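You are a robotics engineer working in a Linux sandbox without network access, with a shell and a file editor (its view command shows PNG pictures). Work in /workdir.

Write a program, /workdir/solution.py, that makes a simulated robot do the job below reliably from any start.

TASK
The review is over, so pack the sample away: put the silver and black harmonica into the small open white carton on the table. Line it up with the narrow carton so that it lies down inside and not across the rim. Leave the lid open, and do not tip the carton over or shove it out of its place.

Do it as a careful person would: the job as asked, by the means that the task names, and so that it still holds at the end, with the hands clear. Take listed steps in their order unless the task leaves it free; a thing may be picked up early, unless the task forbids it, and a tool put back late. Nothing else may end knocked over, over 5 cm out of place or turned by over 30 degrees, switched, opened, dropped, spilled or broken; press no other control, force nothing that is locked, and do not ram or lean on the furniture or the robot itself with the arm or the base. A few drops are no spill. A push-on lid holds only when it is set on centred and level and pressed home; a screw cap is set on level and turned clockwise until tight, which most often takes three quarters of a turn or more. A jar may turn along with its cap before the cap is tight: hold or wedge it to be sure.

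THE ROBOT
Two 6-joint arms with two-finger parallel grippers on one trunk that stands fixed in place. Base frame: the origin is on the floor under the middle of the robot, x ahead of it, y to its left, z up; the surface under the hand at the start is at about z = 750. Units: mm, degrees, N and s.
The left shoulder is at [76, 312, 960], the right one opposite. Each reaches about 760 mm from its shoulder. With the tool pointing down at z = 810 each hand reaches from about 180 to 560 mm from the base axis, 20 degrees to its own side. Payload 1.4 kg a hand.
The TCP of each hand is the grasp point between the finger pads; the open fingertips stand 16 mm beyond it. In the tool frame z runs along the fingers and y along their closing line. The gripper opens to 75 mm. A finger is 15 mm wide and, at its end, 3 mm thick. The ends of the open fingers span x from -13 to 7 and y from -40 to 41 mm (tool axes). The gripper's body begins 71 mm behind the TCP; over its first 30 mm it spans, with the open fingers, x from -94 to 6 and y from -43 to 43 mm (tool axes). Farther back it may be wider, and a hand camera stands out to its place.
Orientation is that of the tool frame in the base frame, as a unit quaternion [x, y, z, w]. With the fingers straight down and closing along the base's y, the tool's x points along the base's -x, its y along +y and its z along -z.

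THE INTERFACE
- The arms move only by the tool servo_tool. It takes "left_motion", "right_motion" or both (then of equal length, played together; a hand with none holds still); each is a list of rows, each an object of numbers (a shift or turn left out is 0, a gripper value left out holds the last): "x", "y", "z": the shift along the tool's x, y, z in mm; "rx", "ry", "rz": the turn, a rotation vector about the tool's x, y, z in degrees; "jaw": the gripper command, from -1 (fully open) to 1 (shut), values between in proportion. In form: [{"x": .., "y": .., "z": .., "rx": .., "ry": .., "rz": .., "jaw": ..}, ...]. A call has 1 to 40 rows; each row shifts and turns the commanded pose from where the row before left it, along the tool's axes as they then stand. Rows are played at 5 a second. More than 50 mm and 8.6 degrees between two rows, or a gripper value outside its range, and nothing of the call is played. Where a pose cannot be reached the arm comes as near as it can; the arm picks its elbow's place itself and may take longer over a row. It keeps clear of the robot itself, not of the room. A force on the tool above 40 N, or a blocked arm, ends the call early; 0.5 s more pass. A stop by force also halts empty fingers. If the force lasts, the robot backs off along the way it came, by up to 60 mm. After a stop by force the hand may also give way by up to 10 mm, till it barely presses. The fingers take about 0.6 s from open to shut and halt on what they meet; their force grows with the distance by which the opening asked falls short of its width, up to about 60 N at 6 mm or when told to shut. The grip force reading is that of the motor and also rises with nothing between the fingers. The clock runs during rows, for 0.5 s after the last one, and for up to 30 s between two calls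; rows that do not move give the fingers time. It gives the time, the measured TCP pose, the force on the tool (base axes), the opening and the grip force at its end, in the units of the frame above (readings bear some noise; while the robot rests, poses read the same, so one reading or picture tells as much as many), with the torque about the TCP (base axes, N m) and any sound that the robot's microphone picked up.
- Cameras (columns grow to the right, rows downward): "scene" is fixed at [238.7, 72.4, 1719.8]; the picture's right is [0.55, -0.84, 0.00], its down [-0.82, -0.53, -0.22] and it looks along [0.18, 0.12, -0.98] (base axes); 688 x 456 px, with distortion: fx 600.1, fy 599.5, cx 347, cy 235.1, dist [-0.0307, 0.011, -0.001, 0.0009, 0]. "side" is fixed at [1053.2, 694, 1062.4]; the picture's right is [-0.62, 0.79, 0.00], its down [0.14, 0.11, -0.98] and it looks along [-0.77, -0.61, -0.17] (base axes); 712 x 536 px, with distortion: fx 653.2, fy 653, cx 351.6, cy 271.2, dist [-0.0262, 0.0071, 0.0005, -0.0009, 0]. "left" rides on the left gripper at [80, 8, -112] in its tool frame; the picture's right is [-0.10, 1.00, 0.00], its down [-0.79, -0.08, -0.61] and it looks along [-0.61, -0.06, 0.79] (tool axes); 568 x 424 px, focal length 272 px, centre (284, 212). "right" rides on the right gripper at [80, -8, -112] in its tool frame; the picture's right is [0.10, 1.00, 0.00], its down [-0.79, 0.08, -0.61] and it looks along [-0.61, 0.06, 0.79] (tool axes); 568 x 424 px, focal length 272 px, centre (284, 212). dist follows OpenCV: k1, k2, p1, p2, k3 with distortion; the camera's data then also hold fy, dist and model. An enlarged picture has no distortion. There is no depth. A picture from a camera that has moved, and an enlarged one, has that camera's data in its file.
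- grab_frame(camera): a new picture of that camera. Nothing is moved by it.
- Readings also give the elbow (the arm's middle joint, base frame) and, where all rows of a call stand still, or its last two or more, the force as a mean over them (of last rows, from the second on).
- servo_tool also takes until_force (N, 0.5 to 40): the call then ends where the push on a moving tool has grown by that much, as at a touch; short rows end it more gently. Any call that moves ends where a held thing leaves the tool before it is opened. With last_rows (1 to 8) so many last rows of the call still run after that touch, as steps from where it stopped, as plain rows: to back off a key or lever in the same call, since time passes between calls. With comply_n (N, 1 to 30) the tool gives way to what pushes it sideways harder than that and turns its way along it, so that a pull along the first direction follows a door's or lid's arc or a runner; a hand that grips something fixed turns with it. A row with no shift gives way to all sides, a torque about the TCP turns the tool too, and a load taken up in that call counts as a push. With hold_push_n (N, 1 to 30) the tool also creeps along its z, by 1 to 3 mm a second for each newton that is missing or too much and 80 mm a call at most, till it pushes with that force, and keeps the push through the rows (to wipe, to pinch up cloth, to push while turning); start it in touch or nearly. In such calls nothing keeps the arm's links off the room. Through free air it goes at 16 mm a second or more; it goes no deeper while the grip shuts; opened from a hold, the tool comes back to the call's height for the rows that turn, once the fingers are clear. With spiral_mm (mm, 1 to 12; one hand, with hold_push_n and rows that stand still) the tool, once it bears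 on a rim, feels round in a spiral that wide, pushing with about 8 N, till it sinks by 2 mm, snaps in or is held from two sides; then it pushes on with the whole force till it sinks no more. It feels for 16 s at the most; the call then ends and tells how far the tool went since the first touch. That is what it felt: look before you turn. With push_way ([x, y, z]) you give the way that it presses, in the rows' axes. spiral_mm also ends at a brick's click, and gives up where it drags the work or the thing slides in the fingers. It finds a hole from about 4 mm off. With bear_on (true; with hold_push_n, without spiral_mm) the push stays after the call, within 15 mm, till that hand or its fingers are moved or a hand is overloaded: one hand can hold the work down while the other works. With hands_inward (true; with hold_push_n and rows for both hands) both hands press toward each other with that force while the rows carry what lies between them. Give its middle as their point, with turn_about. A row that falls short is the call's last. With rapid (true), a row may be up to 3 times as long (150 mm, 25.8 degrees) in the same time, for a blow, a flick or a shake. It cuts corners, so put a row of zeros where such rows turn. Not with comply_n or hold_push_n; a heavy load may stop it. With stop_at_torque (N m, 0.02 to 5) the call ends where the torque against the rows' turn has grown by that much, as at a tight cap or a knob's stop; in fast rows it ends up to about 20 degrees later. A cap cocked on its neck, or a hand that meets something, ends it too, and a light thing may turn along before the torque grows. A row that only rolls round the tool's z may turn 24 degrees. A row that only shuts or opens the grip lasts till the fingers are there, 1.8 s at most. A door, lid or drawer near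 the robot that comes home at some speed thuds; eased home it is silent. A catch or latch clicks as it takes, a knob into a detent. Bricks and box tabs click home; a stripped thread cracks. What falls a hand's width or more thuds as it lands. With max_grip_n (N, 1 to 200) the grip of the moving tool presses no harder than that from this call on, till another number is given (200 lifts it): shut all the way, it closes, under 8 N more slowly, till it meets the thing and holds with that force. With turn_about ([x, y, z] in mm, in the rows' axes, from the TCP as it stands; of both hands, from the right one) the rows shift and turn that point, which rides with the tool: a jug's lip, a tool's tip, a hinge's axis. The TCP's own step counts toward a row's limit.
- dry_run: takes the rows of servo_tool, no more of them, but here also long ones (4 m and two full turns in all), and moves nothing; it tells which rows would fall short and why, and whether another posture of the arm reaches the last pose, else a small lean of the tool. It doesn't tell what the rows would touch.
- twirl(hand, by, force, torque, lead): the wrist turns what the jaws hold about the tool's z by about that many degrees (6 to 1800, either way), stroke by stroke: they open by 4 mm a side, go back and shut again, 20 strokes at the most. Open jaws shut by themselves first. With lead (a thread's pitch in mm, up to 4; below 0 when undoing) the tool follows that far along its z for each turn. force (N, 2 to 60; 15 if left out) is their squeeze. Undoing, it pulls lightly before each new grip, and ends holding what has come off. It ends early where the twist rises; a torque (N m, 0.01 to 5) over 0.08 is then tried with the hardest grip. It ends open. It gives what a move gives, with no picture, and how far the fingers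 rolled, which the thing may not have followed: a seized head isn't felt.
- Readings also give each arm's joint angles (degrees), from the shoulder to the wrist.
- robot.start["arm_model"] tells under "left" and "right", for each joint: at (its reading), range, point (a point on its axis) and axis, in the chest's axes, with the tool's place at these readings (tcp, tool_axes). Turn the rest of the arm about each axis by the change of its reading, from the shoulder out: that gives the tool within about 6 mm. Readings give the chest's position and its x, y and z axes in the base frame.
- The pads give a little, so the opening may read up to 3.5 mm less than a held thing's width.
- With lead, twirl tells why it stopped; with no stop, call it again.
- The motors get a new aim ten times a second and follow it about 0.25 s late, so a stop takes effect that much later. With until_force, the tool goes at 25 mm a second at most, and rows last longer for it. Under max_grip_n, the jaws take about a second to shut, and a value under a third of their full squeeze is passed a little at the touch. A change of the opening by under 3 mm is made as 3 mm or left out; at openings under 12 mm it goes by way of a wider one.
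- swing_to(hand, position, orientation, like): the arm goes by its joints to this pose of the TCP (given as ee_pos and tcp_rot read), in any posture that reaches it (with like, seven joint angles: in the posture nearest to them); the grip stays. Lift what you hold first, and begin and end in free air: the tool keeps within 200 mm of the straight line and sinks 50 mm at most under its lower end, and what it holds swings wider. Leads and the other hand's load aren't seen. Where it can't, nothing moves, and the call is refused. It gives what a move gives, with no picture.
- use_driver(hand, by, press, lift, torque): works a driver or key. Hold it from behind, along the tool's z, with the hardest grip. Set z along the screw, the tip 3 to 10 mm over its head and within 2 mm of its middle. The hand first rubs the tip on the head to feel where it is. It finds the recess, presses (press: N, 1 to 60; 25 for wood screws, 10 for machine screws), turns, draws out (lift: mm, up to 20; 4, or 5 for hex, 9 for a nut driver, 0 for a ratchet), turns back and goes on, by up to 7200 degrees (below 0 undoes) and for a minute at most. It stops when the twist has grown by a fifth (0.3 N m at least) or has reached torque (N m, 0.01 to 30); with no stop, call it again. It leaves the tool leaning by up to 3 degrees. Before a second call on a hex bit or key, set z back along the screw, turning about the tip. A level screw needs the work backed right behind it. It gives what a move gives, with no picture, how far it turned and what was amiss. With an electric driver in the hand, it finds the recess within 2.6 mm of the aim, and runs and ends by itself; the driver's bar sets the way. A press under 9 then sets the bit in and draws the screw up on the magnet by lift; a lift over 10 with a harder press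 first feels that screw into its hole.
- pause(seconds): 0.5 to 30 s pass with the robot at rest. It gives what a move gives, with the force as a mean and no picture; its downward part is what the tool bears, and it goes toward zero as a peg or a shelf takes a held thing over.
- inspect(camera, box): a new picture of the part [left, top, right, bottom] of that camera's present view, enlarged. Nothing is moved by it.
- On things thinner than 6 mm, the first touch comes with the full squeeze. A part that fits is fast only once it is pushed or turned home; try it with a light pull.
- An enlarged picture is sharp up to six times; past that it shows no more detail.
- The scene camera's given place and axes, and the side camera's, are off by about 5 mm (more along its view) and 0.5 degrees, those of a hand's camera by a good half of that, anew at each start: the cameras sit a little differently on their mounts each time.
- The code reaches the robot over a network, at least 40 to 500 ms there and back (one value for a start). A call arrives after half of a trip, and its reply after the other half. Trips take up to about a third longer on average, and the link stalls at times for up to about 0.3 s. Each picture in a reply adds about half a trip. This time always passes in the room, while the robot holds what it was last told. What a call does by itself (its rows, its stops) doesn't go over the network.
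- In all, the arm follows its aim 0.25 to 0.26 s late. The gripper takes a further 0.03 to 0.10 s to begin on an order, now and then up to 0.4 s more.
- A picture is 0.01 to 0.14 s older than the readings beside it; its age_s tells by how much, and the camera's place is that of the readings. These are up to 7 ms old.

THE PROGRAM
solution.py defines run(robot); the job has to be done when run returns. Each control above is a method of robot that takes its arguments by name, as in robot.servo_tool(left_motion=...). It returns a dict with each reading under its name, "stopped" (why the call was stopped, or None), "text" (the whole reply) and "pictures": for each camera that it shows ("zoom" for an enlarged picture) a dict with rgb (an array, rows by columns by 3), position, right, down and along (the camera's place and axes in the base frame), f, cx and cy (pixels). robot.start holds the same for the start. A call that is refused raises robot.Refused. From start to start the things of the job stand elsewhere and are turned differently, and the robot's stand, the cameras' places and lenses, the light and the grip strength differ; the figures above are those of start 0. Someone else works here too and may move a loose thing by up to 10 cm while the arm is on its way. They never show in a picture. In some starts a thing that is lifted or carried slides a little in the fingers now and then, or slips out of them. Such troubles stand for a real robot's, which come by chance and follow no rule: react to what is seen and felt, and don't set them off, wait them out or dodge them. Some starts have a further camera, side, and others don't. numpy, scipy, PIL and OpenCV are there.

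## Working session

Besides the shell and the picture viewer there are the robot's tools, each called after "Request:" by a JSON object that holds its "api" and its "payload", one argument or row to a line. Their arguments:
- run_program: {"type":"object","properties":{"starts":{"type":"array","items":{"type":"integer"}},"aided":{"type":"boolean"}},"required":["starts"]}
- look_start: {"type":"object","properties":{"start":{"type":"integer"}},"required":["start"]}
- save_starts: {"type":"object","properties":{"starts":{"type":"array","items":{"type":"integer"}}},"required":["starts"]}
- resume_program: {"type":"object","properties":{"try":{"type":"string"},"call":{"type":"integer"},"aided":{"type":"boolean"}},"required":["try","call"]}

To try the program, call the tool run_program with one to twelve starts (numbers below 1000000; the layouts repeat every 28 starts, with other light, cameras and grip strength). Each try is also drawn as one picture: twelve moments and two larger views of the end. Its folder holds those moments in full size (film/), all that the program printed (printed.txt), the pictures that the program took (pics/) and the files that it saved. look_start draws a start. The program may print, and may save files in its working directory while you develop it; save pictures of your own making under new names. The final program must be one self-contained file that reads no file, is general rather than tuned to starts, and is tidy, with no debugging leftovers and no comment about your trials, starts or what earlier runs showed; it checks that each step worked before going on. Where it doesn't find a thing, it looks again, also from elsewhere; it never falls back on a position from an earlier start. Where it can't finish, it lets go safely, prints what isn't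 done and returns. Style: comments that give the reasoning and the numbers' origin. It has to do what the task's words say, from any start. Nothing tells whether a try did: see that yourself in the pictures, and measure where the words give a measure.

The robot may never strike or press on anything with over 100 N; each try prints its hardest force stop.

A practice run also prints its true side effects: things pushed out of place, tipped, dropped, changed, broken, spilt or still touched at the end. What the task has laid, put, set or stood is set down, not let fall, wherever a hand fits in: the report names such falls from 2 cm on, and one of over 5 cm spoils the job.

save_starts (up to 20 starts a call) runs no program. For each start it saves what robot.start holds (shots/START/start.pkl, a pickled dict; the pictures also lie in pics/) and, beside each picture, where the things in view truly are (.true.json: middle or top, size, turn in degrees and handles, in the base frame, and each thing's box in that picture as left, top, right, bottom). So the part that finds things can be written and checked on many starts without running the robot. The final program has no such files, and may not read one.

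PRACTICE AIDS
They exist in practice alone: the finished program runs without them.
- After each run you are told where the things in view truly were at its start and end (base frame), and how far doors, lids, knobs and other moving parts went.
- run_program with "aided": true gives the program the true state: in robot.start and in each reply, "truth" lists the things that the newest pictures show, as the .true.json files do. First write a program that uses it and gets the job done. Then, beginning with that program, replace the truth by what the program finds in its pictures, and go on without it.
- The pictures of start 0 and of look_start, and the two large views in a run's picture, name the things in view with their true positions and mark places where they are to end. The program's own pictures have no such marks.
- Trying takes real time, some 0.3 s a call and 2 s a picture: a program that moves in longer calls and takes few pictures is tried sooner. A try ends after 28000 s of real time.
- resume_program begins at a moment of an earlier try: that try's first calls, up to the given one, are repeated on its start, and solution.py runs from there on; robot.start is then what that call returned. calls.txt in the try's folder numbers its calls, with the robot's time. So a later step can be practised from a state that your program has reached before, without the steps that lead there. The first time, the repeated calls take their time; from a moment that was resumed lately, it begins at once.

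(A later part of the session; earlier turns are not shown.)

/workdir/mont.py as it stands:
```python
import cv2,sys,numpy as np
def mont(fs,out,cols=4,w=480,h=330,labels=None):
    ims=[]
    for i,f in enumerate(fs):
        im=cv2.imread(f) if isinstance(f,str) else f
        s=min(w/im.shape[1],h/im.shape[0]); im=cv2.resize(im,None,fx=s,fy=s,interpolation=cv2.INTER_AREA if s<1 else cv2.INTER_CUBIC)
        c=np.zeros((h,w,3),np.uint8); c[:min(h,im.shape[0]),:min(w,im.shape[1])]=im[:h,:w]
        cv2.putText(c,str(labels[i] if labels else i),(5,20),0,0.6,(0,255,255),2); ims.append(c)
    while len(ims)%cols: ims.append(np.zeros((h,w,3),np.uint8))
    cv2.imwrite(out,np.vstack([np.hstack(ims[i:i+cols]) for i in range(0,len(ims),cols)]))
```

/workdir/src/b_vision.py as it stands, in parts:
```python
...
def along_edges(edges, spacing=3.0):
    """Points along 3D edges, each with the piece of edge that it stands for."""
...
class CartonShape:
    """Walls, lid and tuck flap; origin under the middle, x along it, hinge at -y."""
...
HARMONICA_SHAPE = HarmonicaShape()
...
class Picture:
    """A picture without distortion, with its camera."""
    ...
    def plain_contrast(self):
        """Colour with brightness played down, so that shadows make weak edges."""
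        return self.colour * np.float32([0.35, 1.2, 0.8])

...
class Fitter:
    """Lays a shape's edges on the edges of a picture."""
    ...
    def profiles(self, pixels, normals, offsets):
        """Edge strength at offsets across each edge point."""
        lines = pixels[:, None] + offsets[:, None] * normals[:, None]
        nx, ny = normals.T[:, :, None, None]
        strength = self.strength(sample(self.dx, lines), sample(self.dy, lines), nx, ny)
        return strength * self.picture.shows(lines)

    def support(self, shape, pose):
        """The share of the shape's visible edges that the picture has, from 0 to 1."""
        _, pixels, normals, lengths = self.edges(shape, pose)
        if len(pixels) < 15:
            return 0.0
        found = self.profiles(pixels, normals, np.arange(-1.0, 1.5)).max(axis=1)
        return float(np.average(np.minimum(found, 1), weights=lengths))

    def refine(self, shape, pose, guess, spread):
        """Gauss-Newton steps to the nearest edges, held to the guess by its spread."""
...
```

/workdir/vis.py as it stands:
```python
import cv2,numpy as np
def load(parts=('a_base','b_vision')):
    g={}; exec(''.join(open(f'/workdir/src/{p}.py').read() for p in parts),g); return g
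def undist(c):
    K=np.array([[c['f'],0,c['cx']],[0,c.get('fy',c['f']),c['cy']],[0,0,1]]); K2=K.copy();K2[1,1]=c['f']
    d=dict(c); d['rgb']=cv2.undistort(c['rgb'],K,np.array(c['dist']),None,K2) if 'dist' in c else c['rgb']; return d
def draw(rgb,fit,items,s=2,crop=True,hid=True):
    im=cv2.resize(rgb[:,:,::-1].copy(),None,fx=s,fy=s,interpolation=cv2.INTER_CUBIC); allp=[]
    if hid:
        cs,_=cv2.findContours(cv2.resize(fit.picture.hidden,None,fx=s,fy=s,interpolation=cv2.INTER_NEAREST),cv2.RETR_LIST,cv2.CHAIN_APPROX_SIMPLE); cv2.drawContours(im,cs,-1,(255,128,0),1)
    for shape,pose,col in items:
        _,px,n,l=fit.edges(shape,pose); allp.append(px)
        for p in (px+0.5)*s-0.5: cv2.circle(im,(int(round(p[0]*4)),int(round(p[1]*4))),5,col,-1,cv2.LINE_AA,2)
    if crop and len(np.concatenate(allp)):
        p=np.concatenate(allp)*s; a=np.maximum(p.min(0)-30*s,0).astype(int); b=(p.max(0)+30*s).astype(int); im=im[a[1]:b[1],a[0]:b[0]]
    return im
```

```bash
cd /workdir; cat > show.py <<'E'
import pickle,sys,numpy as np,cv2
from vis import *
from mont import mont
globals().update(load())
def getfits(run):
    P,F=pickle.load(open(f'/workdir/runs/{run}/fits.pkl','rb'))
    for p in P: p['data']['rgb']=cv2.imdecode(p['data']['rgb'],1)
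    return P,F
def picof(P,f):
    p=P[f['pic']]; pic=Picture(p['data']); pic.eye,pic.axes=p['eye'],p['axes']; pic.hidden=cv2.imdecode(f['hidden'],0); pic.rgb=p['data']['rgb']; return pic
def shapeof(f): return HARMONICA_SHAPE if f['lid'] is None else CartonShape(f['lid'])
def render(P,f,crop=True):
    pic=picof(P,f); F=Fitter(pic,pic.plain_contrast())
    return draw(pic.rgb,F,[(shapeof(f),f['pose'],(0,0,255))],2,crop=crop)
if __name__=='__main__':
    ims=[];lab=[]
    for a in sys.argv[1:]:
        run,ids=a.split(':'); P,F=getfits(run)
        for i in ids.split(','):
            crop=not i.endswith('f'); i=int(i.rstrip('f')); ims.append(render(P,F[i],crop)); lab.append(f"{run[3:]}:{i} {F[i]['sup']:.2f}")
    mont(ims,'/workdir/pics/m0.png',cols=min(4,len(ims)),w=400,h=330,labels=lab)
E
for s in 0 1 11; do echo == $s; awk '/^plan/{p=1} p{print} /harmonica_inside/&&p{exit}' runs/008_start$s/log.txt | grep -v "find_carton 1[02]5" | sed -E 's/ rot \[[^]]*\]//; s/ F \[[^]]*\]//; s/ short 0//; s/ +/ /g' | cut -c1-190; done
```

```text
== 0
plan left cost 3.0 yaw -91 tips [ 0. 0. -2.5] pitch 35 roll 12
plan right cost 15.0 yaw 89 tips [-10. 0. 1.7] pitch 45 roll -27
[6] t14 pick left to [595. 180. 847.9] miss [-0.1 2.1 -1.1] gap 43.9 skew [0. 0. 0.] cam None
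[7] fit8 see_harmonica H sup 0.98 at [604.3 116.2 760.1] yaw -95.1 d [ 8.7 -9. -1.4 1.7 0.6 -4.6] H[600.0, 130.0, 761.0]y-90.0t0 C[550.0, -53.0, 765.0]y-26.0t0
[8] t18 settle left to [601.1 119.9 800.4] miss [-1. -1.4 0.5] gap 43.9 skew [0. 0. 0.] cam None
[9] fit9 see_harmonica H sup 0.98 at [607.6 118.8 761.2] yaw -95.1 d [-3. 3.1 1. 0.2 0.2 -0. ] H[600.0, 130.0, 761.0]y-90.0t0 C[550.0, -53.0, 765.0]y-26.0t0
[10] t20 settle left to [604.4 122.6 775.5] miss [ 1.9 -0.3 0.4] gap 43.9 skew [0. 0. 0.] cam [2.5 0.7 3.7]
[11] t21 settle left to [604.4 122.6 775.5] miss [-2. 0.6 -2.4] gap 43.9 skew [0. 0. 0.] cam [2.5 0.7 3.7]
[12] t22 settle left to [604.4 122.6 775.5] miss [ 2.6 -0.6 5. ] gap 43.9 skew [0. 0. 0.] cam [2.5 0.7 3.7]
[13] fit10 see_harmonica H sup 0.96 at [606.5 120.4 762.5] yaw -95.0 d [-1.5 -1.2 1.3 0.4 0.5 0.1] H[600.0, 130.0, 761.0]y-90.0t0 C[550.0, -53.0, 765.0]y-26.0t0
[14] t24 settle left to [603.2 124.1 776.7] miss [-1.4 0.4 -4. ] gap 43.9 skew [0. 0. 0.] cam [2.5 0.7 3.7]
[15] t25 settle left to [603.2 124.1 776.7] miss [-1.7 0.5 -3.7] gap 43.9 skew [0. 0. 0.] cam [2.5 0.7 3.7]
[16] t27 settle left to [603.2 124.1 776.7] miss [-1.7 0.5 -3.7] gap 43.9 skew [0. 0. 0.] cam [2.5 0.7 3.7]
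[17] fit11 see_harmonica H sup 0.90 at [606.1 120.5 763.1] yaw -94.9 d [-0.1 -0.3 0.6 0.2 0.3 0.1] H[600.0, 130.0, 761.0]y-90.0t0 C[550.0, -53.0, 765.0]y-26.0t0
[18] t28 settle left to [602.9 124.2 777.3] miss [-1.6 0.3 -4.1] gap 43.9 skew [0. 0. 0.] cam [2.5 0.7 3.7]
[19] t30 settle left to [602.9 124.2 777.3] miss [-1.8 0.2 -3.9] gap 43.9 skew [0. 0. 0.] cam [2.5 0.7 3.7]
[20] t31 settle left to [602.9 124.2 777.3] miss [-0.4 0.6 -1.1] gap 43.9 skew [0. 0. 0.] cam [2.5 0.7 3.7]
[21] fit12 see_harmonica H sup 0.95 at [606.4 120.5 763.1] yaw -95.0 d [-0.1 0.3 0. 0.1 -0. -0. ] H[600.0, 130.0, 761.0]y-90.0t0 C[550.0, -53.0, 765.0]y-26.0t0
[22] set_gap 0.0 -> 27.6 f 35.2
[23] t35 pick left to [604.4 124.3 820.5] miss [-2.9 1.1 -6. ] gap 27.6 skew [0. 0. 0.] cam [2.5 0.7 3.7]
[24] fit13 see_load H sup 0.74 at [604. 122.4 801.5] yaw -94.7 d [-1.1 0.1 0.1 0.7 0.3 -0.1] H[597.0, 130.0, 798.0]y-89.0t4 C[550.0, -53.0, 765.0]y-26.0t0
seat [-0. 0. 12.5] tips [ 0.8 0. -3.8] pitch 37 cock [ 0. 0.1 0. -3.8 0. -0.1]
[25] t40 carry left to [546.3 22.7 816.7] miss [-2.9 2.5 -6.2] gap 27.6 skew [0. 0. 0.] cam [2.5 0.7 3.7]
[26] fit14 see_load H sup 0.57 at [545.5 23. 796.9] yaw -26.5 d [-0.1 -1.1 -0.4 1.2 -1.1 0.6] H[542.0, 28.0, 793.0]y-22.0t7 C[550.0, -53.0, 765.0]y-26.0t0
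[27] fit15 see_carton 140 sup 0.94 at [551.3 -59.6 748.1] yaw -30.9 d [-6.6 -6.2 -2.9 4.3 -1.2 -4. ] H[542.0, 28.0, 793.0]y-22.0t7 C[550.0, -53.0, 765.0]y-26.0t0
seat [ 0. 0. 12.5] tips [ 0.8 0. -3.5] pitch 36 cock [ 0. -1. 0. -2.5 -0. 0.6]
[28] t44 carry left to [545.5 -61.5 818.7] miss [-1.2 -1.2 -3.4] gap 27.6 skew [-3.2 3.1 -0. ] cam [2.5 0.7 3.7]
[29] fit16 see_carton 140 sup 0.85 at [552.5 -62.2 757.5] yaw -32.0 d [ 3.5 2.9 4.9 -1.7 -0.4 -1.2] H[543.0, -58.0, 796.0]y-26.0t3 C[550.0, -53.0, 765.0]y-26.0t0
[30] t46 settle left to [550.5 -58.9 813.2] miss [-2.4 1.5 -0.9] gap 27.6 skew [-1.5 2.6 1.1] cam [2.5 0.7 3.7]
[31] fit17 see_carton 140 sup 0.90 at [557.3 -58.5 754. ] yaw -30.4 d [ 2.7 3.8 -3.7 1.7 0.7 0.5] H[545.0, -55.0, 793.0]y-27.0t5 C[550.0, -53.0, 765.0]y-26.0t0
[32] t49 settle left to [554.5 -58.9 784.4] miss [-2.3 0.9 -0.2] gap 27.6 skew [-3.3 2.8 0.6] cam [2.5 0.7 3.7]
[33] fit18 see_carton 140 sup 0.84 at [555.1 -60.6 754.5] yaw -30.6 d [-1.5 -1.2 0.5 -0.5 -0.3 0.3] H[550.0, -54.0, 765.0]y-27.0t3 C[550.0, -53.0, 765.0]y-26.0t0
[34] set_gap 30.9 -> 30.5 f 0.1
RELEASE tips [ 2.3 1. 14.2] room 33.3 harm [ 1.5 -0. 17.7] H[551.0, -55.0, 763.0]y-26.0t0 C[551.0, -54.0, 765.0]y-26.0t0
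PROBE 35.3 pred 33.3 diff 2.0
[37] set_gap 0.0 -> 27.4 f 15.9
[38] t62 settle left to [556.6 -60. 790.4] miss [-1.3 1.6 -2.6] gap 27.4 skew [-2.7 2.8 0.3] cam [2.5 0.7 3.7]
[39] t63 settle left to [556.6 -60. 790.4] miss [-0.8 0.7 0.3] gap 27.4 skew [-2.7 2.8 0.3] cam [2.5 0.7 3.7]
[40] set_gap 30.8 -> 30.5 f 0.0
RELEASE tips [ 4.9 1. 20. ] room 36.0 harm [ 4.2 -0.1 23.5] H[552.0, -54.0, 763.0]y-26.0t0 C[550.0, -54.0, 765.0]y-26.0t0
PROBE 37.0 pred 36.0 diff 1.0
[43] t74 release left to [555.8 -59.3 804.7] miss [ 2.8 -1.7 5.5] gap 31.2 skew [-2.7 2.8 0.3] cam [2.5 0.7 3.7]
[44] fit19 see_carton 140 sup 0.91 at [556.3 -60.9 755.2] yaw -30.5 d [ 1.4 0.1 -9. 1.3 -0.2 0.4] H[552.0, -54.0, 763.0]y-26.0t0 C[550.0, -54.0, 765.0]y-26.0t0
[45] t77 park left to [558.6 -61. 881. ] miss [-0.2 -0.4 -2. ] gap 31.2 skew [-3.7 3.7 -0. ] cam [2.5 0.7 3.7]
[46] t81 park left to [260. 321.1 999.9] miss [-1.8 -0.4 1.7] gap 74.9 skew [-3.7 3.7 -0. ] cam [2.5 0.7 3.7]
[48] fit22 find_carton 140 sup 0.54 at [544.5 -93.3 751.3] yaw 152.7 d [-5.4 2. 0.3 0.6 -0. -3.3] H[552.0, -54.0, 763.0]y-26.0t0 C[550.0, -54.0, 765.0]y-26.0t0
[48] fit25 find_carton 140 sup 0.83 at [560. -57.8 750.4] yaw -26.8 d [ 5.2 0.8 -0.6 -0.5 0.5 -2.8] H[552.0, -54.0, 763.0]y-26.0t0 C[550.0, -54.0, 765.0]y-26.0t0
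[48] fit26 harmonica_inside H sup 0.97 at [562.7 -59.1 762.9] yaw -26.7 d [ 2.9 -0. 0. -1.6 0.3 0.1] H[552.0, -54.0, 763.0]y-26.0t0 C[550.0, -54.0, 765.0]y-26.0t0
== 1
plan left cost 11.1 yaw -90 tips [-10. 0. -0.6] pitch 45 roll 21
plan right cost inf yaw 90 tips [-20. 0. 1.7] pitch 0 roll -27
[6] t14 pick left to [625.4 208.6 835.5] miss [-0.4 2.1 -2.8] gap 43.9 skew [0. 0. 0.] cam None
[7] fit8 see_harmonica H sup 0.83 at [650.1 126.3 757.9] yaw -88.3 d [ 2.3 -4.1 -3.6 1.1 -1.3 1.5] H[650.0, 130.0, 761.0]y-90.0t0 C[600.0, -53.0, 765.0]y-26.0t0
[8] t17 settle left to [643.8 142.5 798.5] miss [-2.1 0.1 -2. ] gap 43.9 skew [0. 0. 0.] cam [-1.8 -1.7 5.5]
[9] t18 settle left to [643.8 142.5 798.5] miss [-0.2 -0. -0.8] gap 43.9 skew [0. 0. 0.] cam [-1.8 -1.7 5.5]
[10] fit9 see_harmonica H sup 0.93 at [650.4 127.4 756.7] yaw -89.0 d [-1.1 0.3 -1.2 -0.9 -0.7 -0.7] H[650.0, 130.0, 761.0]y-90.0t0 C[600.0, -53.0, 765.0]y-26.0t0
[11] t20 settle left to [644.3 143.6 771.3] miss [1.4 0.5 1.2] gap 43.9 skew [0. 0. 0.] cam [-1.8 -1.7 5.5]
[12] fit10 see_harmonica H sup 0.61 at [652.4 134.6 756.3] yaw -89.9 d [-7.2 2.1 -0.1 -0. -0.3 -0.9] H[650.0, 130.0, 761.0]y-90.0t0 C[600.0, -53.0, 765.0]y-26.0t0
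[13] set_gap 0.0 -> 29.5 f 26.5
[14] t24 pick left to [648. 142.9 817.1] miss [-2.6 0.3 -7.8] gap 29.5 skew [0. 0. 0.] cam [-1.8 -1.7 5.5]
[15] fit11 see_load H sup 0.67 at [650.9 132.4 793.8] yaw -89.3 d [ 1.1 -0.8 0.6 -4.1 1.1 1. ] H[649.0, 129.0, 796.0]y-90.0t8 C[600.0, -53.0, 765.0]y-26.0t0
seat [-10. 0. 15.2] tips [-4.3 0. 0.5] pitch 44 cock [ 0. -0.7 0.2 -14.7 -0.1 0.8]
[16] t29 carry left to [572.7 33.2 822.5] miss [-3.3 2.3 -6.7] gap 29.5 skew [0. 0. 0.] cam [-1.8 -1.7 5.5]
[17] fit12 see_load H sup 0.67 at [577.2 30.7 799.1] yaw -24.9 d [-1.9 0. -0.4 -0.9 -1.8 0.2] H[576.0, 29.0, 806.0]y-26.0t15 C[600.0, -53.0, 765.0]y-26.0t0
[18] fit13 see_carton 125 sup 0.76 at [599.4 -53.5 744.7] yaw -26.2 d [-4. -1. -6.3 2.6 1.9 -0.1] H[576.0, 29.0, 806.0]y-26.0t15 C[600.0, -53.0, 765.0]y-26.0t0
seat [-10. 0. 17.8] tips [-2.4 0. 0.9] pitch 42 cock [ 0. -0.8 0.2 -15.6 -0.2 1.4]
[19] t32 carry left to [582.4 -48.5 824.4] miss [-1.5 0.7 -2. ] gap 29.5 skew [-3.2 -0.6 0. ] cam [-1.8 -1.7 5.5]
[20] fit14 see_carton 125 sup 0.71 at [599.2 -56.3 747.5] yaw -27.7 d [-1.3 0.4 -2.5 -0.3 -1.8 -1.5] H[588.0, -55.0, 812.0]y-26.0t13 C[600.0, -53.0, 765.0]y-26.0t0
[21] t34 settle left to [579.7 -45.7 810.8] miss [-3.1 -0. -5.4] gap 29.3 skew [-2.1 0.9 1.6] cam [-1.8 -1.7 5.5]
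[22] t36 settle left to [579.7 -45.7 810.8] miss [-1.4 1.7 -3.8] gap 29.3 skew [-2.1 0.9 1.6] cam [-1.8 -1.7 5.5]
[23] t37 settle left to [579.7 -45.7 810.8] miss [-0.9 0.7 -2.9] gap 29.3 skew [-2.1 0.9 1.6] cam [-1.8 -1.7 5.5]
[24] fit15 see_carton 125 sup 0.77 at [598.8 -52.8 747. ] yaw -26.3 d [ 0.5 2. 0. -3.3 0.7 -0. ] H[584.0, -54.0, 797.0]y-28.0t13 C[600.0, -53.0, 765.0]y-26.0t0
[25] t39 settle left to [583.3 -41.2 782.3] miss [-0.9 -0.4 -1.4] gap 29.3 skew [ 0.6 -1.2 1.6] cam [-1.8 -1.7 5.5]
[26] fit16 see_carton 125 sup 0.75 at [601.9 -49.9 745.6] yaw -25.8 d [ 0.8 0.4 -1.9 -1.8 0.3 0.4] H[588.0, -52.0, 771.0]y-28.0t16 C[600.0, -53.0, 765.0]y-26.0t0
[27] set_gap 32.6 -> 32.4 f 0.0
RELEASE tips [-12.5 -1.9 20.8] room 35.6 harm [-10. -2.7 20.3] H[589.0, -52.0, 763.0]y-28.0t1 C[599.0, -57.0, 765.0]y-25.0t1
PROBE 37.4 pred 35.6 diff 1.8
[30] t51 release left to [582.4 -41.6 794.9] miss [ 2.4 -1.8 4.5] gap 32.8 skew [ 2.1 -2.3 1.1] cam [-1.8 -1.7 5.5]
[31] fit17 see_carton 125 sup 0.70 at [601.9 -52. 745.6] yaw -24.7 d [ 0.7 -2.8 -9.3 0.8 0.5 1.5] H[590.0, -51.0, 763.0]y-28.0t0 C[600.0, -56.0, 765.0]y-25.0t0
[32] t54 park left to [584.8 -43.4 881. ] miss [0.3 0.4 2.2] gap 32.8 skew [ 1.1 -2.4 -0.4] cam [-1.8 -1.7 5.5]
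[33] t58 park left to [ 259.9 321.1 1000.1] miss [-1.9 0.2 3. ] gap 74.5 skew [ 1.1 -2.4 -0.4] cam [-1.8 -1.7 5.5]
[35] fit20 find_carton 140 sup 0.37 at [575.8 -94. 751. ] yaw 154.5 d [ 3.2 9.8 0. -0.1 0. -1.5] H[590.0, -51.0, 763.0]y-28.0t0 C[600.0, -56.0, 765.0]y-25.0t0
[35] fit23 find_carton 140 sup 0.70 at [603.4 -56.3 750.9] yaw -25.4 d [ 6.7 -0.2 -0.1 -0.6 0.1 -1.4] H[590.0, -51.0, 763.0]y-28.0t0 C[600.0, -56.0, 765.0]y-25.0t0
[35] fit24 harmonica_inside H sup 0.97 at [593.5 -51.8 763.3] yaw -27.7 d [-10.9 1.1 0.1 -2.4 0.6 -2.4] H[590.0, -51.0, 763.0]y-28.0t0 C[600.0, -56.0, 765.0]y-25.0t0
== 11
plan left cost 6.6 yaw -93 tips [-10. 0. -2.5] pitch 45 roll 12
plan right cost 5.1 yaw 87 tips [ 0. 0. -1.7] pitch 40 roll -18
[15] t30 pick right to [575.4 -32.5 841.3] miss [-0.5 1.9 -2.1] gap 44.0 skew [0. 0. 0.] cam None
[16] fit36 see_harmonica H sup 0.74 at [602. 36.2 760.7] yaw 87.6 d [ 7.2 3.4 -0.8 -0.7 1.3 0.6] H[600.0, 30.0, 761.0]y-90.0t0 C[550.0, -153.0, 765.0]y-26.0t0
[17] t33 settle right to [596.7 31.5 800.9] miss [-0.6 -1. 0.8] gap 44.0 skew [0. 0. 0.] cam [-2.9 1. 2.5]
[18] fit37 see_harmonica H sup 0.92 at [601.4 38. 760.5] yaw 89.4 d [ 1.9 0.7 -0.2 0.1 -1.2 1.9] H[600.0, 30.0, 761.0]y-90.0t0 C[550.0, -153.0, 765.0]y-26.0t0
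[19] t36 settle right to [596.2 33.2 774.7] miss [1.3 1.8 2.4] gap 44.0 skew [0. 0. 0.] cam [-2.9 1. 2.5]
[20] fit38 see_harmonica H sup 0.92 at [601. 38.1 760.6] yaw 89.5 d [0.1 0.4 0.1 0.3 0.2 0.1] H[600.0, 30.0, 761.0]y-90.0t0 C[550.0, -153.0, 765.0]y-26.0t0
[21] set_gap 0.0 -> 28.1 f 33.8
[22] t40 pick right to [601.2 38.1 822.3] miss [-3.3 -0.9 -6.6] gap 28.1 skew [0. 0. 0.] cam [-2.9 1. 2.5]
[23] fit39 see_load H sup 0.75 at [603.4 39.5 799.7] yaw 89.5 d [-1. -0. 0.4 -1.2 0.6 -0.3] H[602.0, 32.0, 798.0]y-90.0t12 C[550.0, -153.0, 765.0]y-26.0t0
seat [ 0. 0. 15.2] tips [2.9 0. 0.2] pitch 41 cock [-0. -0.1 -0. 8. -0. -0.2]
[24] t46 carry right to [545.4 -72.2 823.1] miss [-2.9 -2.1 -6.8] gap 27.0 skew [0. 0. 0.] cam [-2.9 1. 2.5]
[25] fit40 see_load H sup 0.74 at [540.1 -73.6 799.1] yaw -26.7 d [-3.7 -0.2 -0.4 -4.3 -1.6 0.4] H[541.0, -77.0, 797.0]y153.0t3 C[550.0, -153.0, 765.0]y-26.0t0
[26] fit41 see_carton 140 sup 0.93 at [ 553.4 -151.5 750.1] yaw -25.9 d [-3.9 -2.3 -0.9 -0.1 -0.5 0.8] H[541.0, -77.0, 797.0]y153.0t3 C[550.0, -153.0, 765.0]y-26.0t0
seat [ 0. 0. 12.5] tips [6.6 0. 0.5] pitch 40 cock [-0. -0.2 -0. 3.7 -0. -0. ]
[27] t50 carry right to [ 554.5 -151.9 819.4] miss [-2.5 1.6 -2. ] gap 27.0 skew [0.3 0.4 0. ] cam [-2.9 1. 2.5]
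[28] fit42 see_carton 140 sup 0.98 at [ 553.8 -151.2 749.3] yaw -26.3 d [ 0.7 0.3 -0.3 0.4 0.5 -0.4] H[549.0, -150.0, 799.0]y155.0t2 C[550.0, -153.0, 765.0]y-26.0t0
[29] t52 settle right to [ 555.6 -152.6 808.6] miss [-2.5 1.2 -5.5] gap 27.0 skew [-0.2 0.1 0.4] cam [-2.9 1. 2.5]
[30] t53 settle right to [ 555.6 -152.6 808.6] miss [0.8 1.3 2.1] gap 27.0 skew [-0.2 0.1 0.4] cam [-2.9 1. 2.5]
[31] fit43 see_carton 140 sup 0.97 at [ 554.7 -152.2 749.4] yaw -26.1 d [ 0.7 -0.1 0.1 0.1 -0.4 -0.2] H[554.0, -151.0, 792.0]y154.0t2 C[550.0, -153.0, 765.0]y-26.0t0
[32] t56 settle right to [ 555.9 -152.9 780.1] miss [0.6 0.8 0.2] gap 27.0 skew [-0.1 0.5 0.6] cam [-2.9 1. 2.5]
[33] fit44 see_carton 140 sup 0.76 at [ 554.4 -152.2 748.7] yaw -26.2 d [ 0.1 -0.1 -0.7 -0. 0.1 -0.3] H[555.0, -153.0, 764.0]y154.0t2 C[551.0, -153.0, 765.0]y-26.0t0
[34] set_gap 30.8 -> 30.0 f 0.1
RELEASE tips [ 6.6 -1. 12.5] room 32.0 harm [-0. -1.1 11.9] H[555.0, -154.0, 763.0]y153.0t0 C[552.0, -153.0, 765.0]y-26.0t0
PROBE 34.0 pred 32.0 diff 2.0
[37] t68 release right to [ 556.5 -152.1 794.3] miss [5.3 3.3 7.1] gap 31.1 skew [-0.2 0.4 0.9] cam [-2.9 1. 2.5]
[38] fit45 see_carton 140 sup 0.90 at [ 555.2 -151. 749.8] yaw -23.9 d [ 0.1 1.4 -9.5 0.5 -0.4 2. ] H[556.0, -153.0, 763.0]y156.0t0 C[551.0, -153.0, 765.0]y-25.0t0
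[39] t71 park right to [ 561.8 -148.8 881. ] miss [1.4 0.3 2.6] gap 31.1 skew [-0.4 0.9 -1.1] cam [-2.9 1. 2.5]
[40] t74 park right to [ 260. -321.2 999.9] miss [-2.2 0.8 0.6] gap 74.7 skew [-0.4 0.9 -1.1] cam [-2.9 1. 2.5]
[42] fit48 find_carton 140 sup 0.62 at [ 532.7 -188.3 750.8] yaw 155.4 d [ 1.8 -1.5 -0.2 -0.4 -0. -0.6] H[556.0, -153.0, 763.0]y156.0t0 C[551.0, -153.0, 765.0]y-25.0t0
[42] fit51 find_carton 140 sup 0.69 at [ 549.5 -155.5 750.7] yaw -24.8 d [ 0.2 2.2 -0.3 -1.1 -0.3 -0.8] H[556.0, -153.0, 763.0]y156.0t0 C[551.0, -153.0, 765.0]y-25.0t0
[42] fit52 harmonica_inside H sup 0.70 at [ 514.8 -183.8 763.4] yaw 155.3 d [22.1 3.4 -0. -1.4 -0.1 -0.1] H[556.0, -153.0, 763.0]y156.0t0 C[551.0, -153.0, 765.0]y-25.0t0
```

```bash
cd /workdir; head -32 runs/008_start11/log.txt | grep fit | cut -c1-110; grep fit runs/008_start1/log.txt | head -7| cut -c1-110; python3 show.py 008_start0:25,26 008_start1:4,5,23,24 008_start11:48,51 008_start1:10,14,16 008_start0:16
```

```text
[4] fit0 find_carton 105 sup 0.38 at [ 530.6 -187.4  750.9] yaw 153.8 d [ 1.5 -1.5 -0.1 -0.  -0.  -2.2] H[600.
[4] fit1 find_carton 125 sup 0.59 at [ 530.6 -187.5  751.3] yaw 153.8 d [ 1.4 -1.3  0.3  0.7 -0.  -2.2] H[600.
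[4] fit2 find_carton 140 sup 0.54 at [ 530.9 -187.4  750.7] yaw 153.8 d [ 1.2 -1.5 -0.3 -0.4 -0.  -2.2] H[600.
[4] fit3 find_carton 105 sup 0.64 at [ 547.5 -157.8  750.8] yaw -26.1 d [ 1.9 -0.7 -0.2 -1.3  0.  -2.1] H[600.
[4] fit4 find_carton 125 sup 0.64 at [ 545.3 -162.   751.1] yaw -26.2 d [ 1.7 -5.4  0.1  0.4 -0.2 -2.2] H[600.
[4] fit5 find_carton 140 sup 0.57 at [ 549.2 -154.2  750.9] yaw -26.3 d [ 2.   3.3 -0.1 -0.4 -0.3 -2.3] H[600.
[5] fit6 find_carton 105 sup 0.27 at [ 582.6 -162.7  751. ] yaw 63.6 d [  2.9 -25.1  -0.    0.1   0.    3.6] H
[5] fit7 find_carton 125 sup 0.26 at [ 572.3 -147.2  751. ] yaw 63.6 d [11.2 -8.4 -0.   0.  -0.1  3.6] H[600.0
[5] fit8 find_carton 140 sup 0.24 at [ 558.9 -151.1  751. ] yaw 63.7 d [ 1.2  1.2  0.  -0.   0.1  3.7] H[600.0
[5] fit9 find_carton 105 sup 0.25 at [ 590.9 -166.8  751. ] yaw -116.4 d [-3.5 -1.7 -0.  -0.1 -0.   3.6] H[600
[5] fit10 find_carton 125 sup 0.27 at [ 590.4 -167.4  751. ] yaw -117.9 d [-2.7 -1.8 -0.  -0.2  0.1  2.1] H[60
[5] fit11 find_carton 140 sup 0.26 at [ 590.8 -166.9  751. ] yaw -116.5 d [-3.4 -1.7 -0.  -0.1  0.   3.5] H[60
[6] fit12 find_carton 105 sup 0.24 at [ 557.6 -212.6  751. ] yaw 63.3 d [ -3.7 -23.9  -0.    0.1   0.   -2.7] 
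[6] fit13 find_carton 125 sup 0.21 at [ 543.1 -205.5  751. ] yaw 63.3 d [-3.  -7.8 -0.   0.  -0.  -2.7] H[600.
[6] fit14 find_carton 140 sup 0.24 at [ 533.5 -201.3  751. ] yaw 63.0 d [-3.1  2.7 -0.  -0.  -0.1 -3. ] H[600.
[6] fit15 find_carton 105 sup 0.22 at [ 566.1 -216.7  751. ] yaw -116.3 d [ 3.9 -2.6 -0.  -0.1  0.  -2.3] H[60
[6] fit16 find_carton 125 sup 0.23 at [ 563.5 -221.1  751. ] yaw -116.8 d [ 9.  -3.2 -0.  -0.1 -0.1 -2.8] H[60
[6] fit17 find_carton 140 sup 0.22 at [ 566.2 -216.9  751. ] yaw -116.2 d [ 4.  -2.5 -0.  -0.1  0.  -2.2] H[60
[7] fit18 find_carton 105 sup 0.19 at [ 514.3 -129.2  751. ] yaw 63.8 d [ 2.5 -0.4 -0.   0.   0.  -2.2] H[600.
[7] fit19 find_carton 125 sup 0.21 at [ 514.3 -129.2  751. ] yaw 64.0 d [ 2.5 -0.4 -0.  -0.   0.  -2. ] H[600.
[7] fit20 find_carton 140 sup 0.28 at [ 518.4 -120.7  751. ] yaw 63.7 d [11.9 -0.8 -0.   0.  -0.1 -2.3] H[600.
[7] fit21 find_carton 105 sup 0.20 at [ 533.8 -138.7  751.1] yaw -116.3 d [ -1.7 -13.9   0.1   0.1  -0.   -2.3
[7] fit22 find_carton 125 sup 0.26 at [ 552.9 -137.7  751. ] yaw -116.0 d [-10.4   3.2  -0.    0.1   0.1  -2. 
[7] fit23 find_carton 140 sup 0.22 at [ 550.9 -147.2  751. ] yaw -116.5 d [-0.9  5.2 -0.  -0.   0.  -2.5] H[60
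[8] fit24 find_harmonica H sup 0.54 at [597.6  18.7 761.5] yaw 90.2 d [-1.3 -0.1 -0.   0.   0.   0.2] H[600.0,
[9] fit25 find_harmonica H sup 0.37 at [ 593.6 -189.7  761.5] yaw 60.5 d [ 2.5 -2.5 -0.   0.   0.   0.5] H[600
[10] fit26 find_harmonica H sup 0.03 at [ 478.1 -137.2  761.6] yaw 56.5 d [-2.3 13.6  0.1 -0.   0.  -3.5] H[60
[11] fit27 find_harmonica H sup 0.46 at [436.7  54.8 761.6] yaw 93.4 d [ 9.8  3.3  0.1 -0.  -0.   3.4] H[600.0
[13] fit28 find_carton 105 sup 0.49 at [ 555.7 -151.3  751.7] yaw 153.9 d [ 9.4 17.7  0.7 -0.3  0.2  3.9] H[60
[13] fit29 find_carton 125 sup 0.64 at [ 555.6 -151.4  751.7] yaw 153.8 d [ 9.5 17.9  0.7 -0.1  0.2  3.8] H[60
[4] fit0 find_carton 105 sup 0.48 at [603.7 -53.5 751.1] yaw 154.7 d [ -5.8 -33.5   0.1   0.1   0.1  -1.3] H[6
[4] fit1 find_carton 125 sup 0.35 at [589.7 -81.2 751.1] yaw 151.9 d [-4.3 -2.5  0.1  0.1 -0.  -4.1] H[650.0, 
[4] fit2 find_carton 140 sup 0.30 at [575.1 -91.4 751. ] yaw 152.5 d [ 4.9 12.8 -0.   0.   0.  -3.5] H[650.0, 
[4] fit3 find_carton 105 sup 0.59 at [602.3 -55.9 751.3] yaw -25.8 d [ 5.5 -5.3  0.3  1.3 -0.1 -1.8] H[650.0, 
[4] fit4 find_carton 125 sup 0.72 at [603.5 -54.3 750.7] yaw -26.2 d [ 6.  -3.4 -0.3 -1.2 -0.1 -2.2] H[650.0, 
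[4] fit5 find_carton 140 sup 0.65 at [603.9 -53.1 750.9] yaw -26.3 d [ 5.9 -2.1 -0.1 -0.8  0.1 -2.3] H[650.0, 
[4] fit6 harmonica_inside H sup 0.49 at [609.7 -65.5 763.3] yaw -26.4 d [10.5 -7.6  0.  -0.1 -0.2 -0.3] H[650.
```

View /workdir/pics/m0.png

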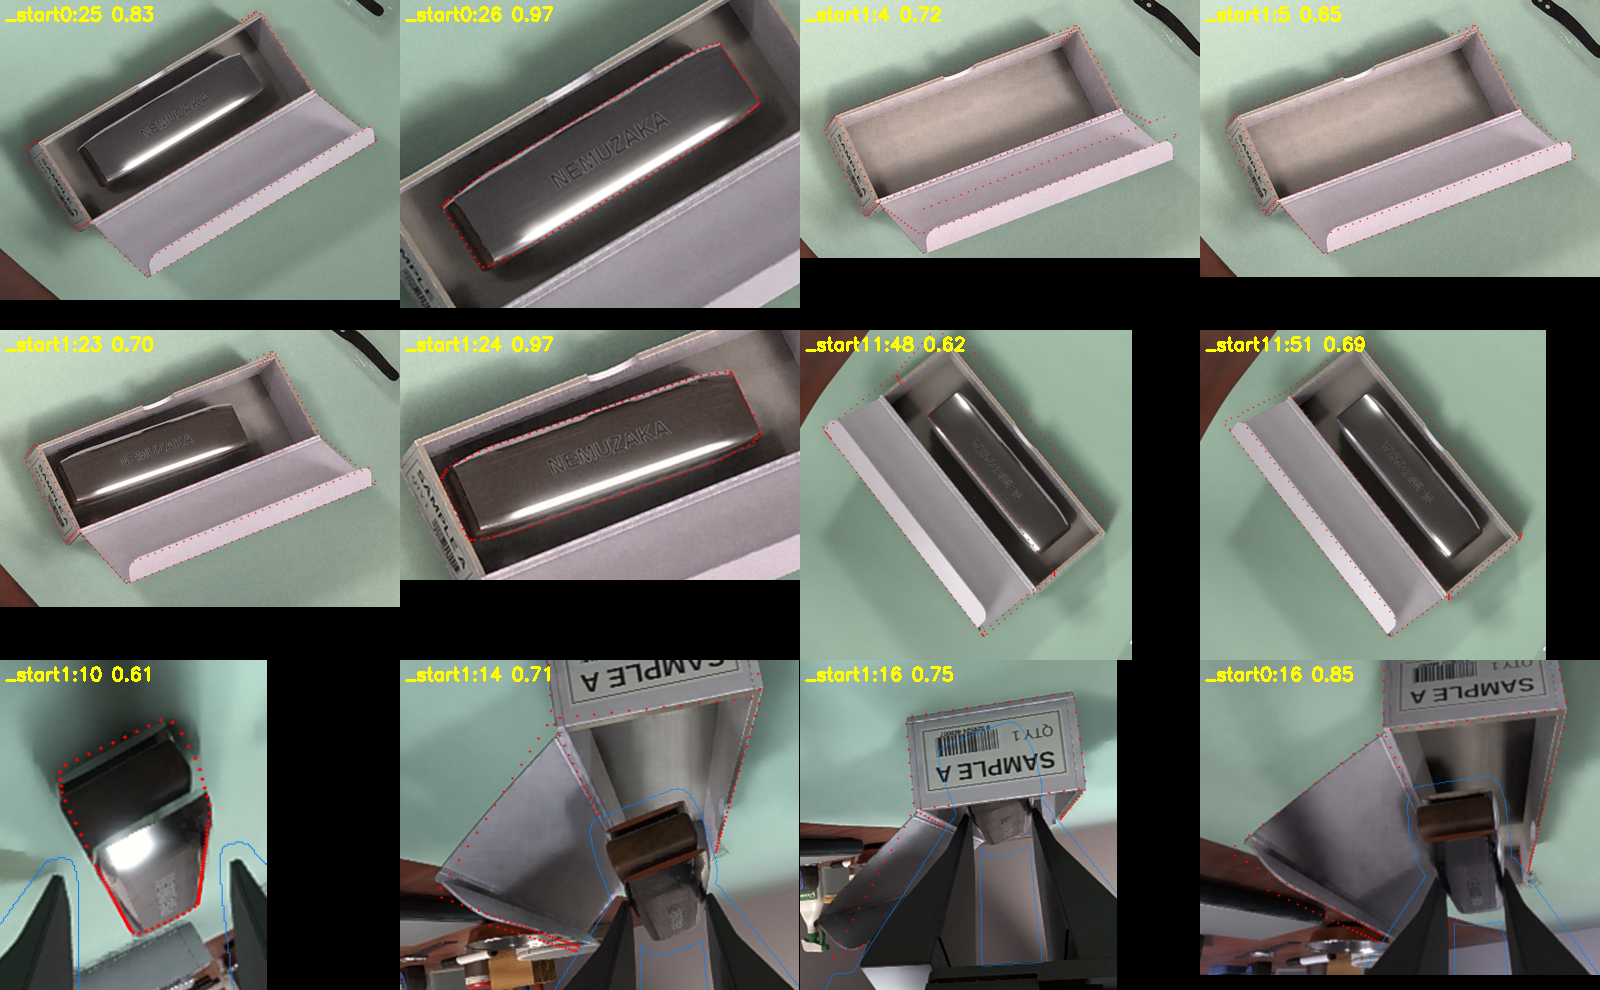

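```bash
cd /workdir; cat > t_shape.py <<'E'
from show import *
np.set_printoptions(precision=2,suppress=True,linewidth=200)
class CS(CartonShape):
    def __init__(s,ang,L,W,H,hy,hz,lid,flap,fang,inset,wall,lidL):
        s.lid_angle=ang; s.wall=wall; s.size=np.array([L,W,H])
        c,sn=np.cos(np.radians(ang)),np.sin(np.radians(ang)); c2,s2=np.cos(np.radians(ang-fang)),np.sin(np.radians(ang-fang))
        corner=np.array([-L/2,-W/2,0]); hinge=np.array([-lidL/2,-W/2+hy,H+hz]); lid=lid*np.array([0,c,sn]); flap=flap*np.array([0,c2,s2])
        s.panels=np.array([(corner,L*X,H*Z),(corner+W*Y,L*X,H*Z),(corner,W*Y,H*Z),(corner+L*X,W*Y,H*Z),(hinge,lidL*X,lid),(hinge+lid+inset*X,(lidL-2*inset)*X,flap)])
        edges=[(o,o+u) for o,u,v in s.panels[:4]]
        for o,u,v in s.panels[[0,1,4]]: edges+=[(o,o+v),(o+u,o+u+v)]
        edges+=[(o+v,o+u+v) for o,u,v in s.panels[4:]]
        s.points,s.pieces=along_edges(edges,4.0); s.out=np.zeros_like(s.points)
        for (o,u,v),n in zip(s.panels[:4],(-Y,Y,-X,X)):
            p,q=along_edges([(o+v,o+u+v)],4.0); s.points=np.r_[s.points,p]; s.pieces=np.r_[s.pieces,q]; s.out=np.r_[s.out,np.tile(n,(len(p),1))]
    def outline(s,eye):
        rays=eye-s.points; rays/=np.linalg.norm(rays,axis=1,keepdims=True); seen=np.ones(len(rays),bool)
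        for o,u,v in s.panels:
            n=np.cross(u,v); d=(o-s.points)@n/(rays@n+1e-9); hit=s.points+d[:,None]*rays-o; a,b=hit@u/(u@u),hit@v/(v@v)
            seen&=~((d>1.5)&(abs(a-.5)<.5)&(abs(b-.5)<.5))
        seen&=~((s.points[:,2]<FLOOR)&np.all(abs(s.points[:,:2]+rays[:,:2])<=s.size[:2]/2,axis=1))
        pts=s.points-s.wall*s.out*((rays*s.out).sum(1)>0)[:,None]
        return pts[seen],s.pieces[seen]
data=[]
for run,ids in (('006_start0',(5,13,14,15,16)),('008_start0',(15,17,19,25)),('008_start1',(5,13,15,23)),('008_start11',(5,41,42,43,44,45,51))):
    P,F=getfits(run)
    for i in ids:
        f=F[i]; pic=picof(P,f); data.append([Fitter(pic,pic.plain_contrast()),f['pose'],f['who']])
names='L W H hy hz lid flap fang inset wall lidL'.split(); p=np.array([140,50,28.5,0,0,50,12,90,3,0,140.]); st=np.array([0,.5,.5,.6,.6,.7,.7,6,2,1,1.2])
def score(p,update=False):
    S=CS(140,*p); out=[]
    for d in data:
        sp=np.array([8,8,15,1,1,3.]) if d[2]=='find_carton' else np.array([6,6,6,3,3,3.])
        pose=d[0].refine(S,d[1],d[1],sp)
        if update: d[1]=pose
        _,px,n,l=d[0].edges(S,pose); pr=d[0].profiles(px,n,np.array([-.5,0,.5])).mean(1)
        out.append(np.average(np.sqrt(np.minimum(pr,2.5)),weights=l))
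    return np.array(out)
best=score(p,True).mean(); print(best)
for it in range(5):
    for k in range(len(p)):
        if not st[k]: continue
        for sg in(1,-1):
            q=p.copy(); q[k]+=sg*st[k]; v=score(q).mean()
            if v>best+1e-4: best,p=v,q; break
    best=score(p,True).mean(); print(round(best,3),dict(zip(names,p.round(1).tolist())))
S=CS(140,*p); print([round(d[0].support(S,d[1]),2) for d in data])
ims=[draw(d[0].picture.rgb,d[0],[(S,d[1],(0,0,255))],2) for d in [data[i] for i in(0,1,9,10,13,15)]]
mont(ims,'pics/m0.png',cols=3,w=520,h=420)
E
time python3 t_shape.py
```

```text
1.1134486105113226
1.169 {'L': 140.0, 'W': 49.5, 'H': 28.5, 'hy': 0.0, 'hz': 0.0, 'lid': 50.0, 'flap': 12.7, 'fang': 90.0, 'inset': 5.0, 'wall': 1.0, 'lidL': 140.0}
1.19 {'L': 140.0, 'W': 50.0, 'H': 28.0, 'hy': 0.6, 'hz': 0.0, 'lid': 50.0, 'flap': 13.4, 'fang': 90.0, 'inset': 3.0, 'wall': 1.0, 'lidL': 138.8}
1.192 {'L': 140.0, 'W': 49.5, 'H': 27.5, 'hy': 0.6, 'hz': 0.0, 'lid': 50.0, 'flap': 13.4, 'fang': 90.0, 'inset': 3.0, 'wall': 1.0, 'lidL': 137.6}
1.197 {'L': 140.0, 'W': 49.5, 'H': 27.0, 'hy': 0.0, 'hz': 0.0, 'lid': 50.0, 'flap': 13.4, 'fang': 90.0, 'inset': 3.0, 'wall': 1.0, 'lidL': 137.6}
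1.2 {'L': 140.0, 'W': 49.5, 'H': 27.5, 'hy': 0.0, 'hz': -0.6, 'lid': 50.0, 'flap': 13.4, 'fang': 90.0, 'inset': 5.0, 'wall': 1.0, 'lidL': 137.6}
[0.97, 0.93, 0.96, 0.89, 0.95, 0.93, 0.96, 0.9, 0.98, 0.94, 0.92, 0.87, 0.95, 0.97, 0.94, 0.98, 0.96, 0.87, 0.93, 0.97]
real	0m16.874s
user	0m16.815s
sys	0m0.268s
```

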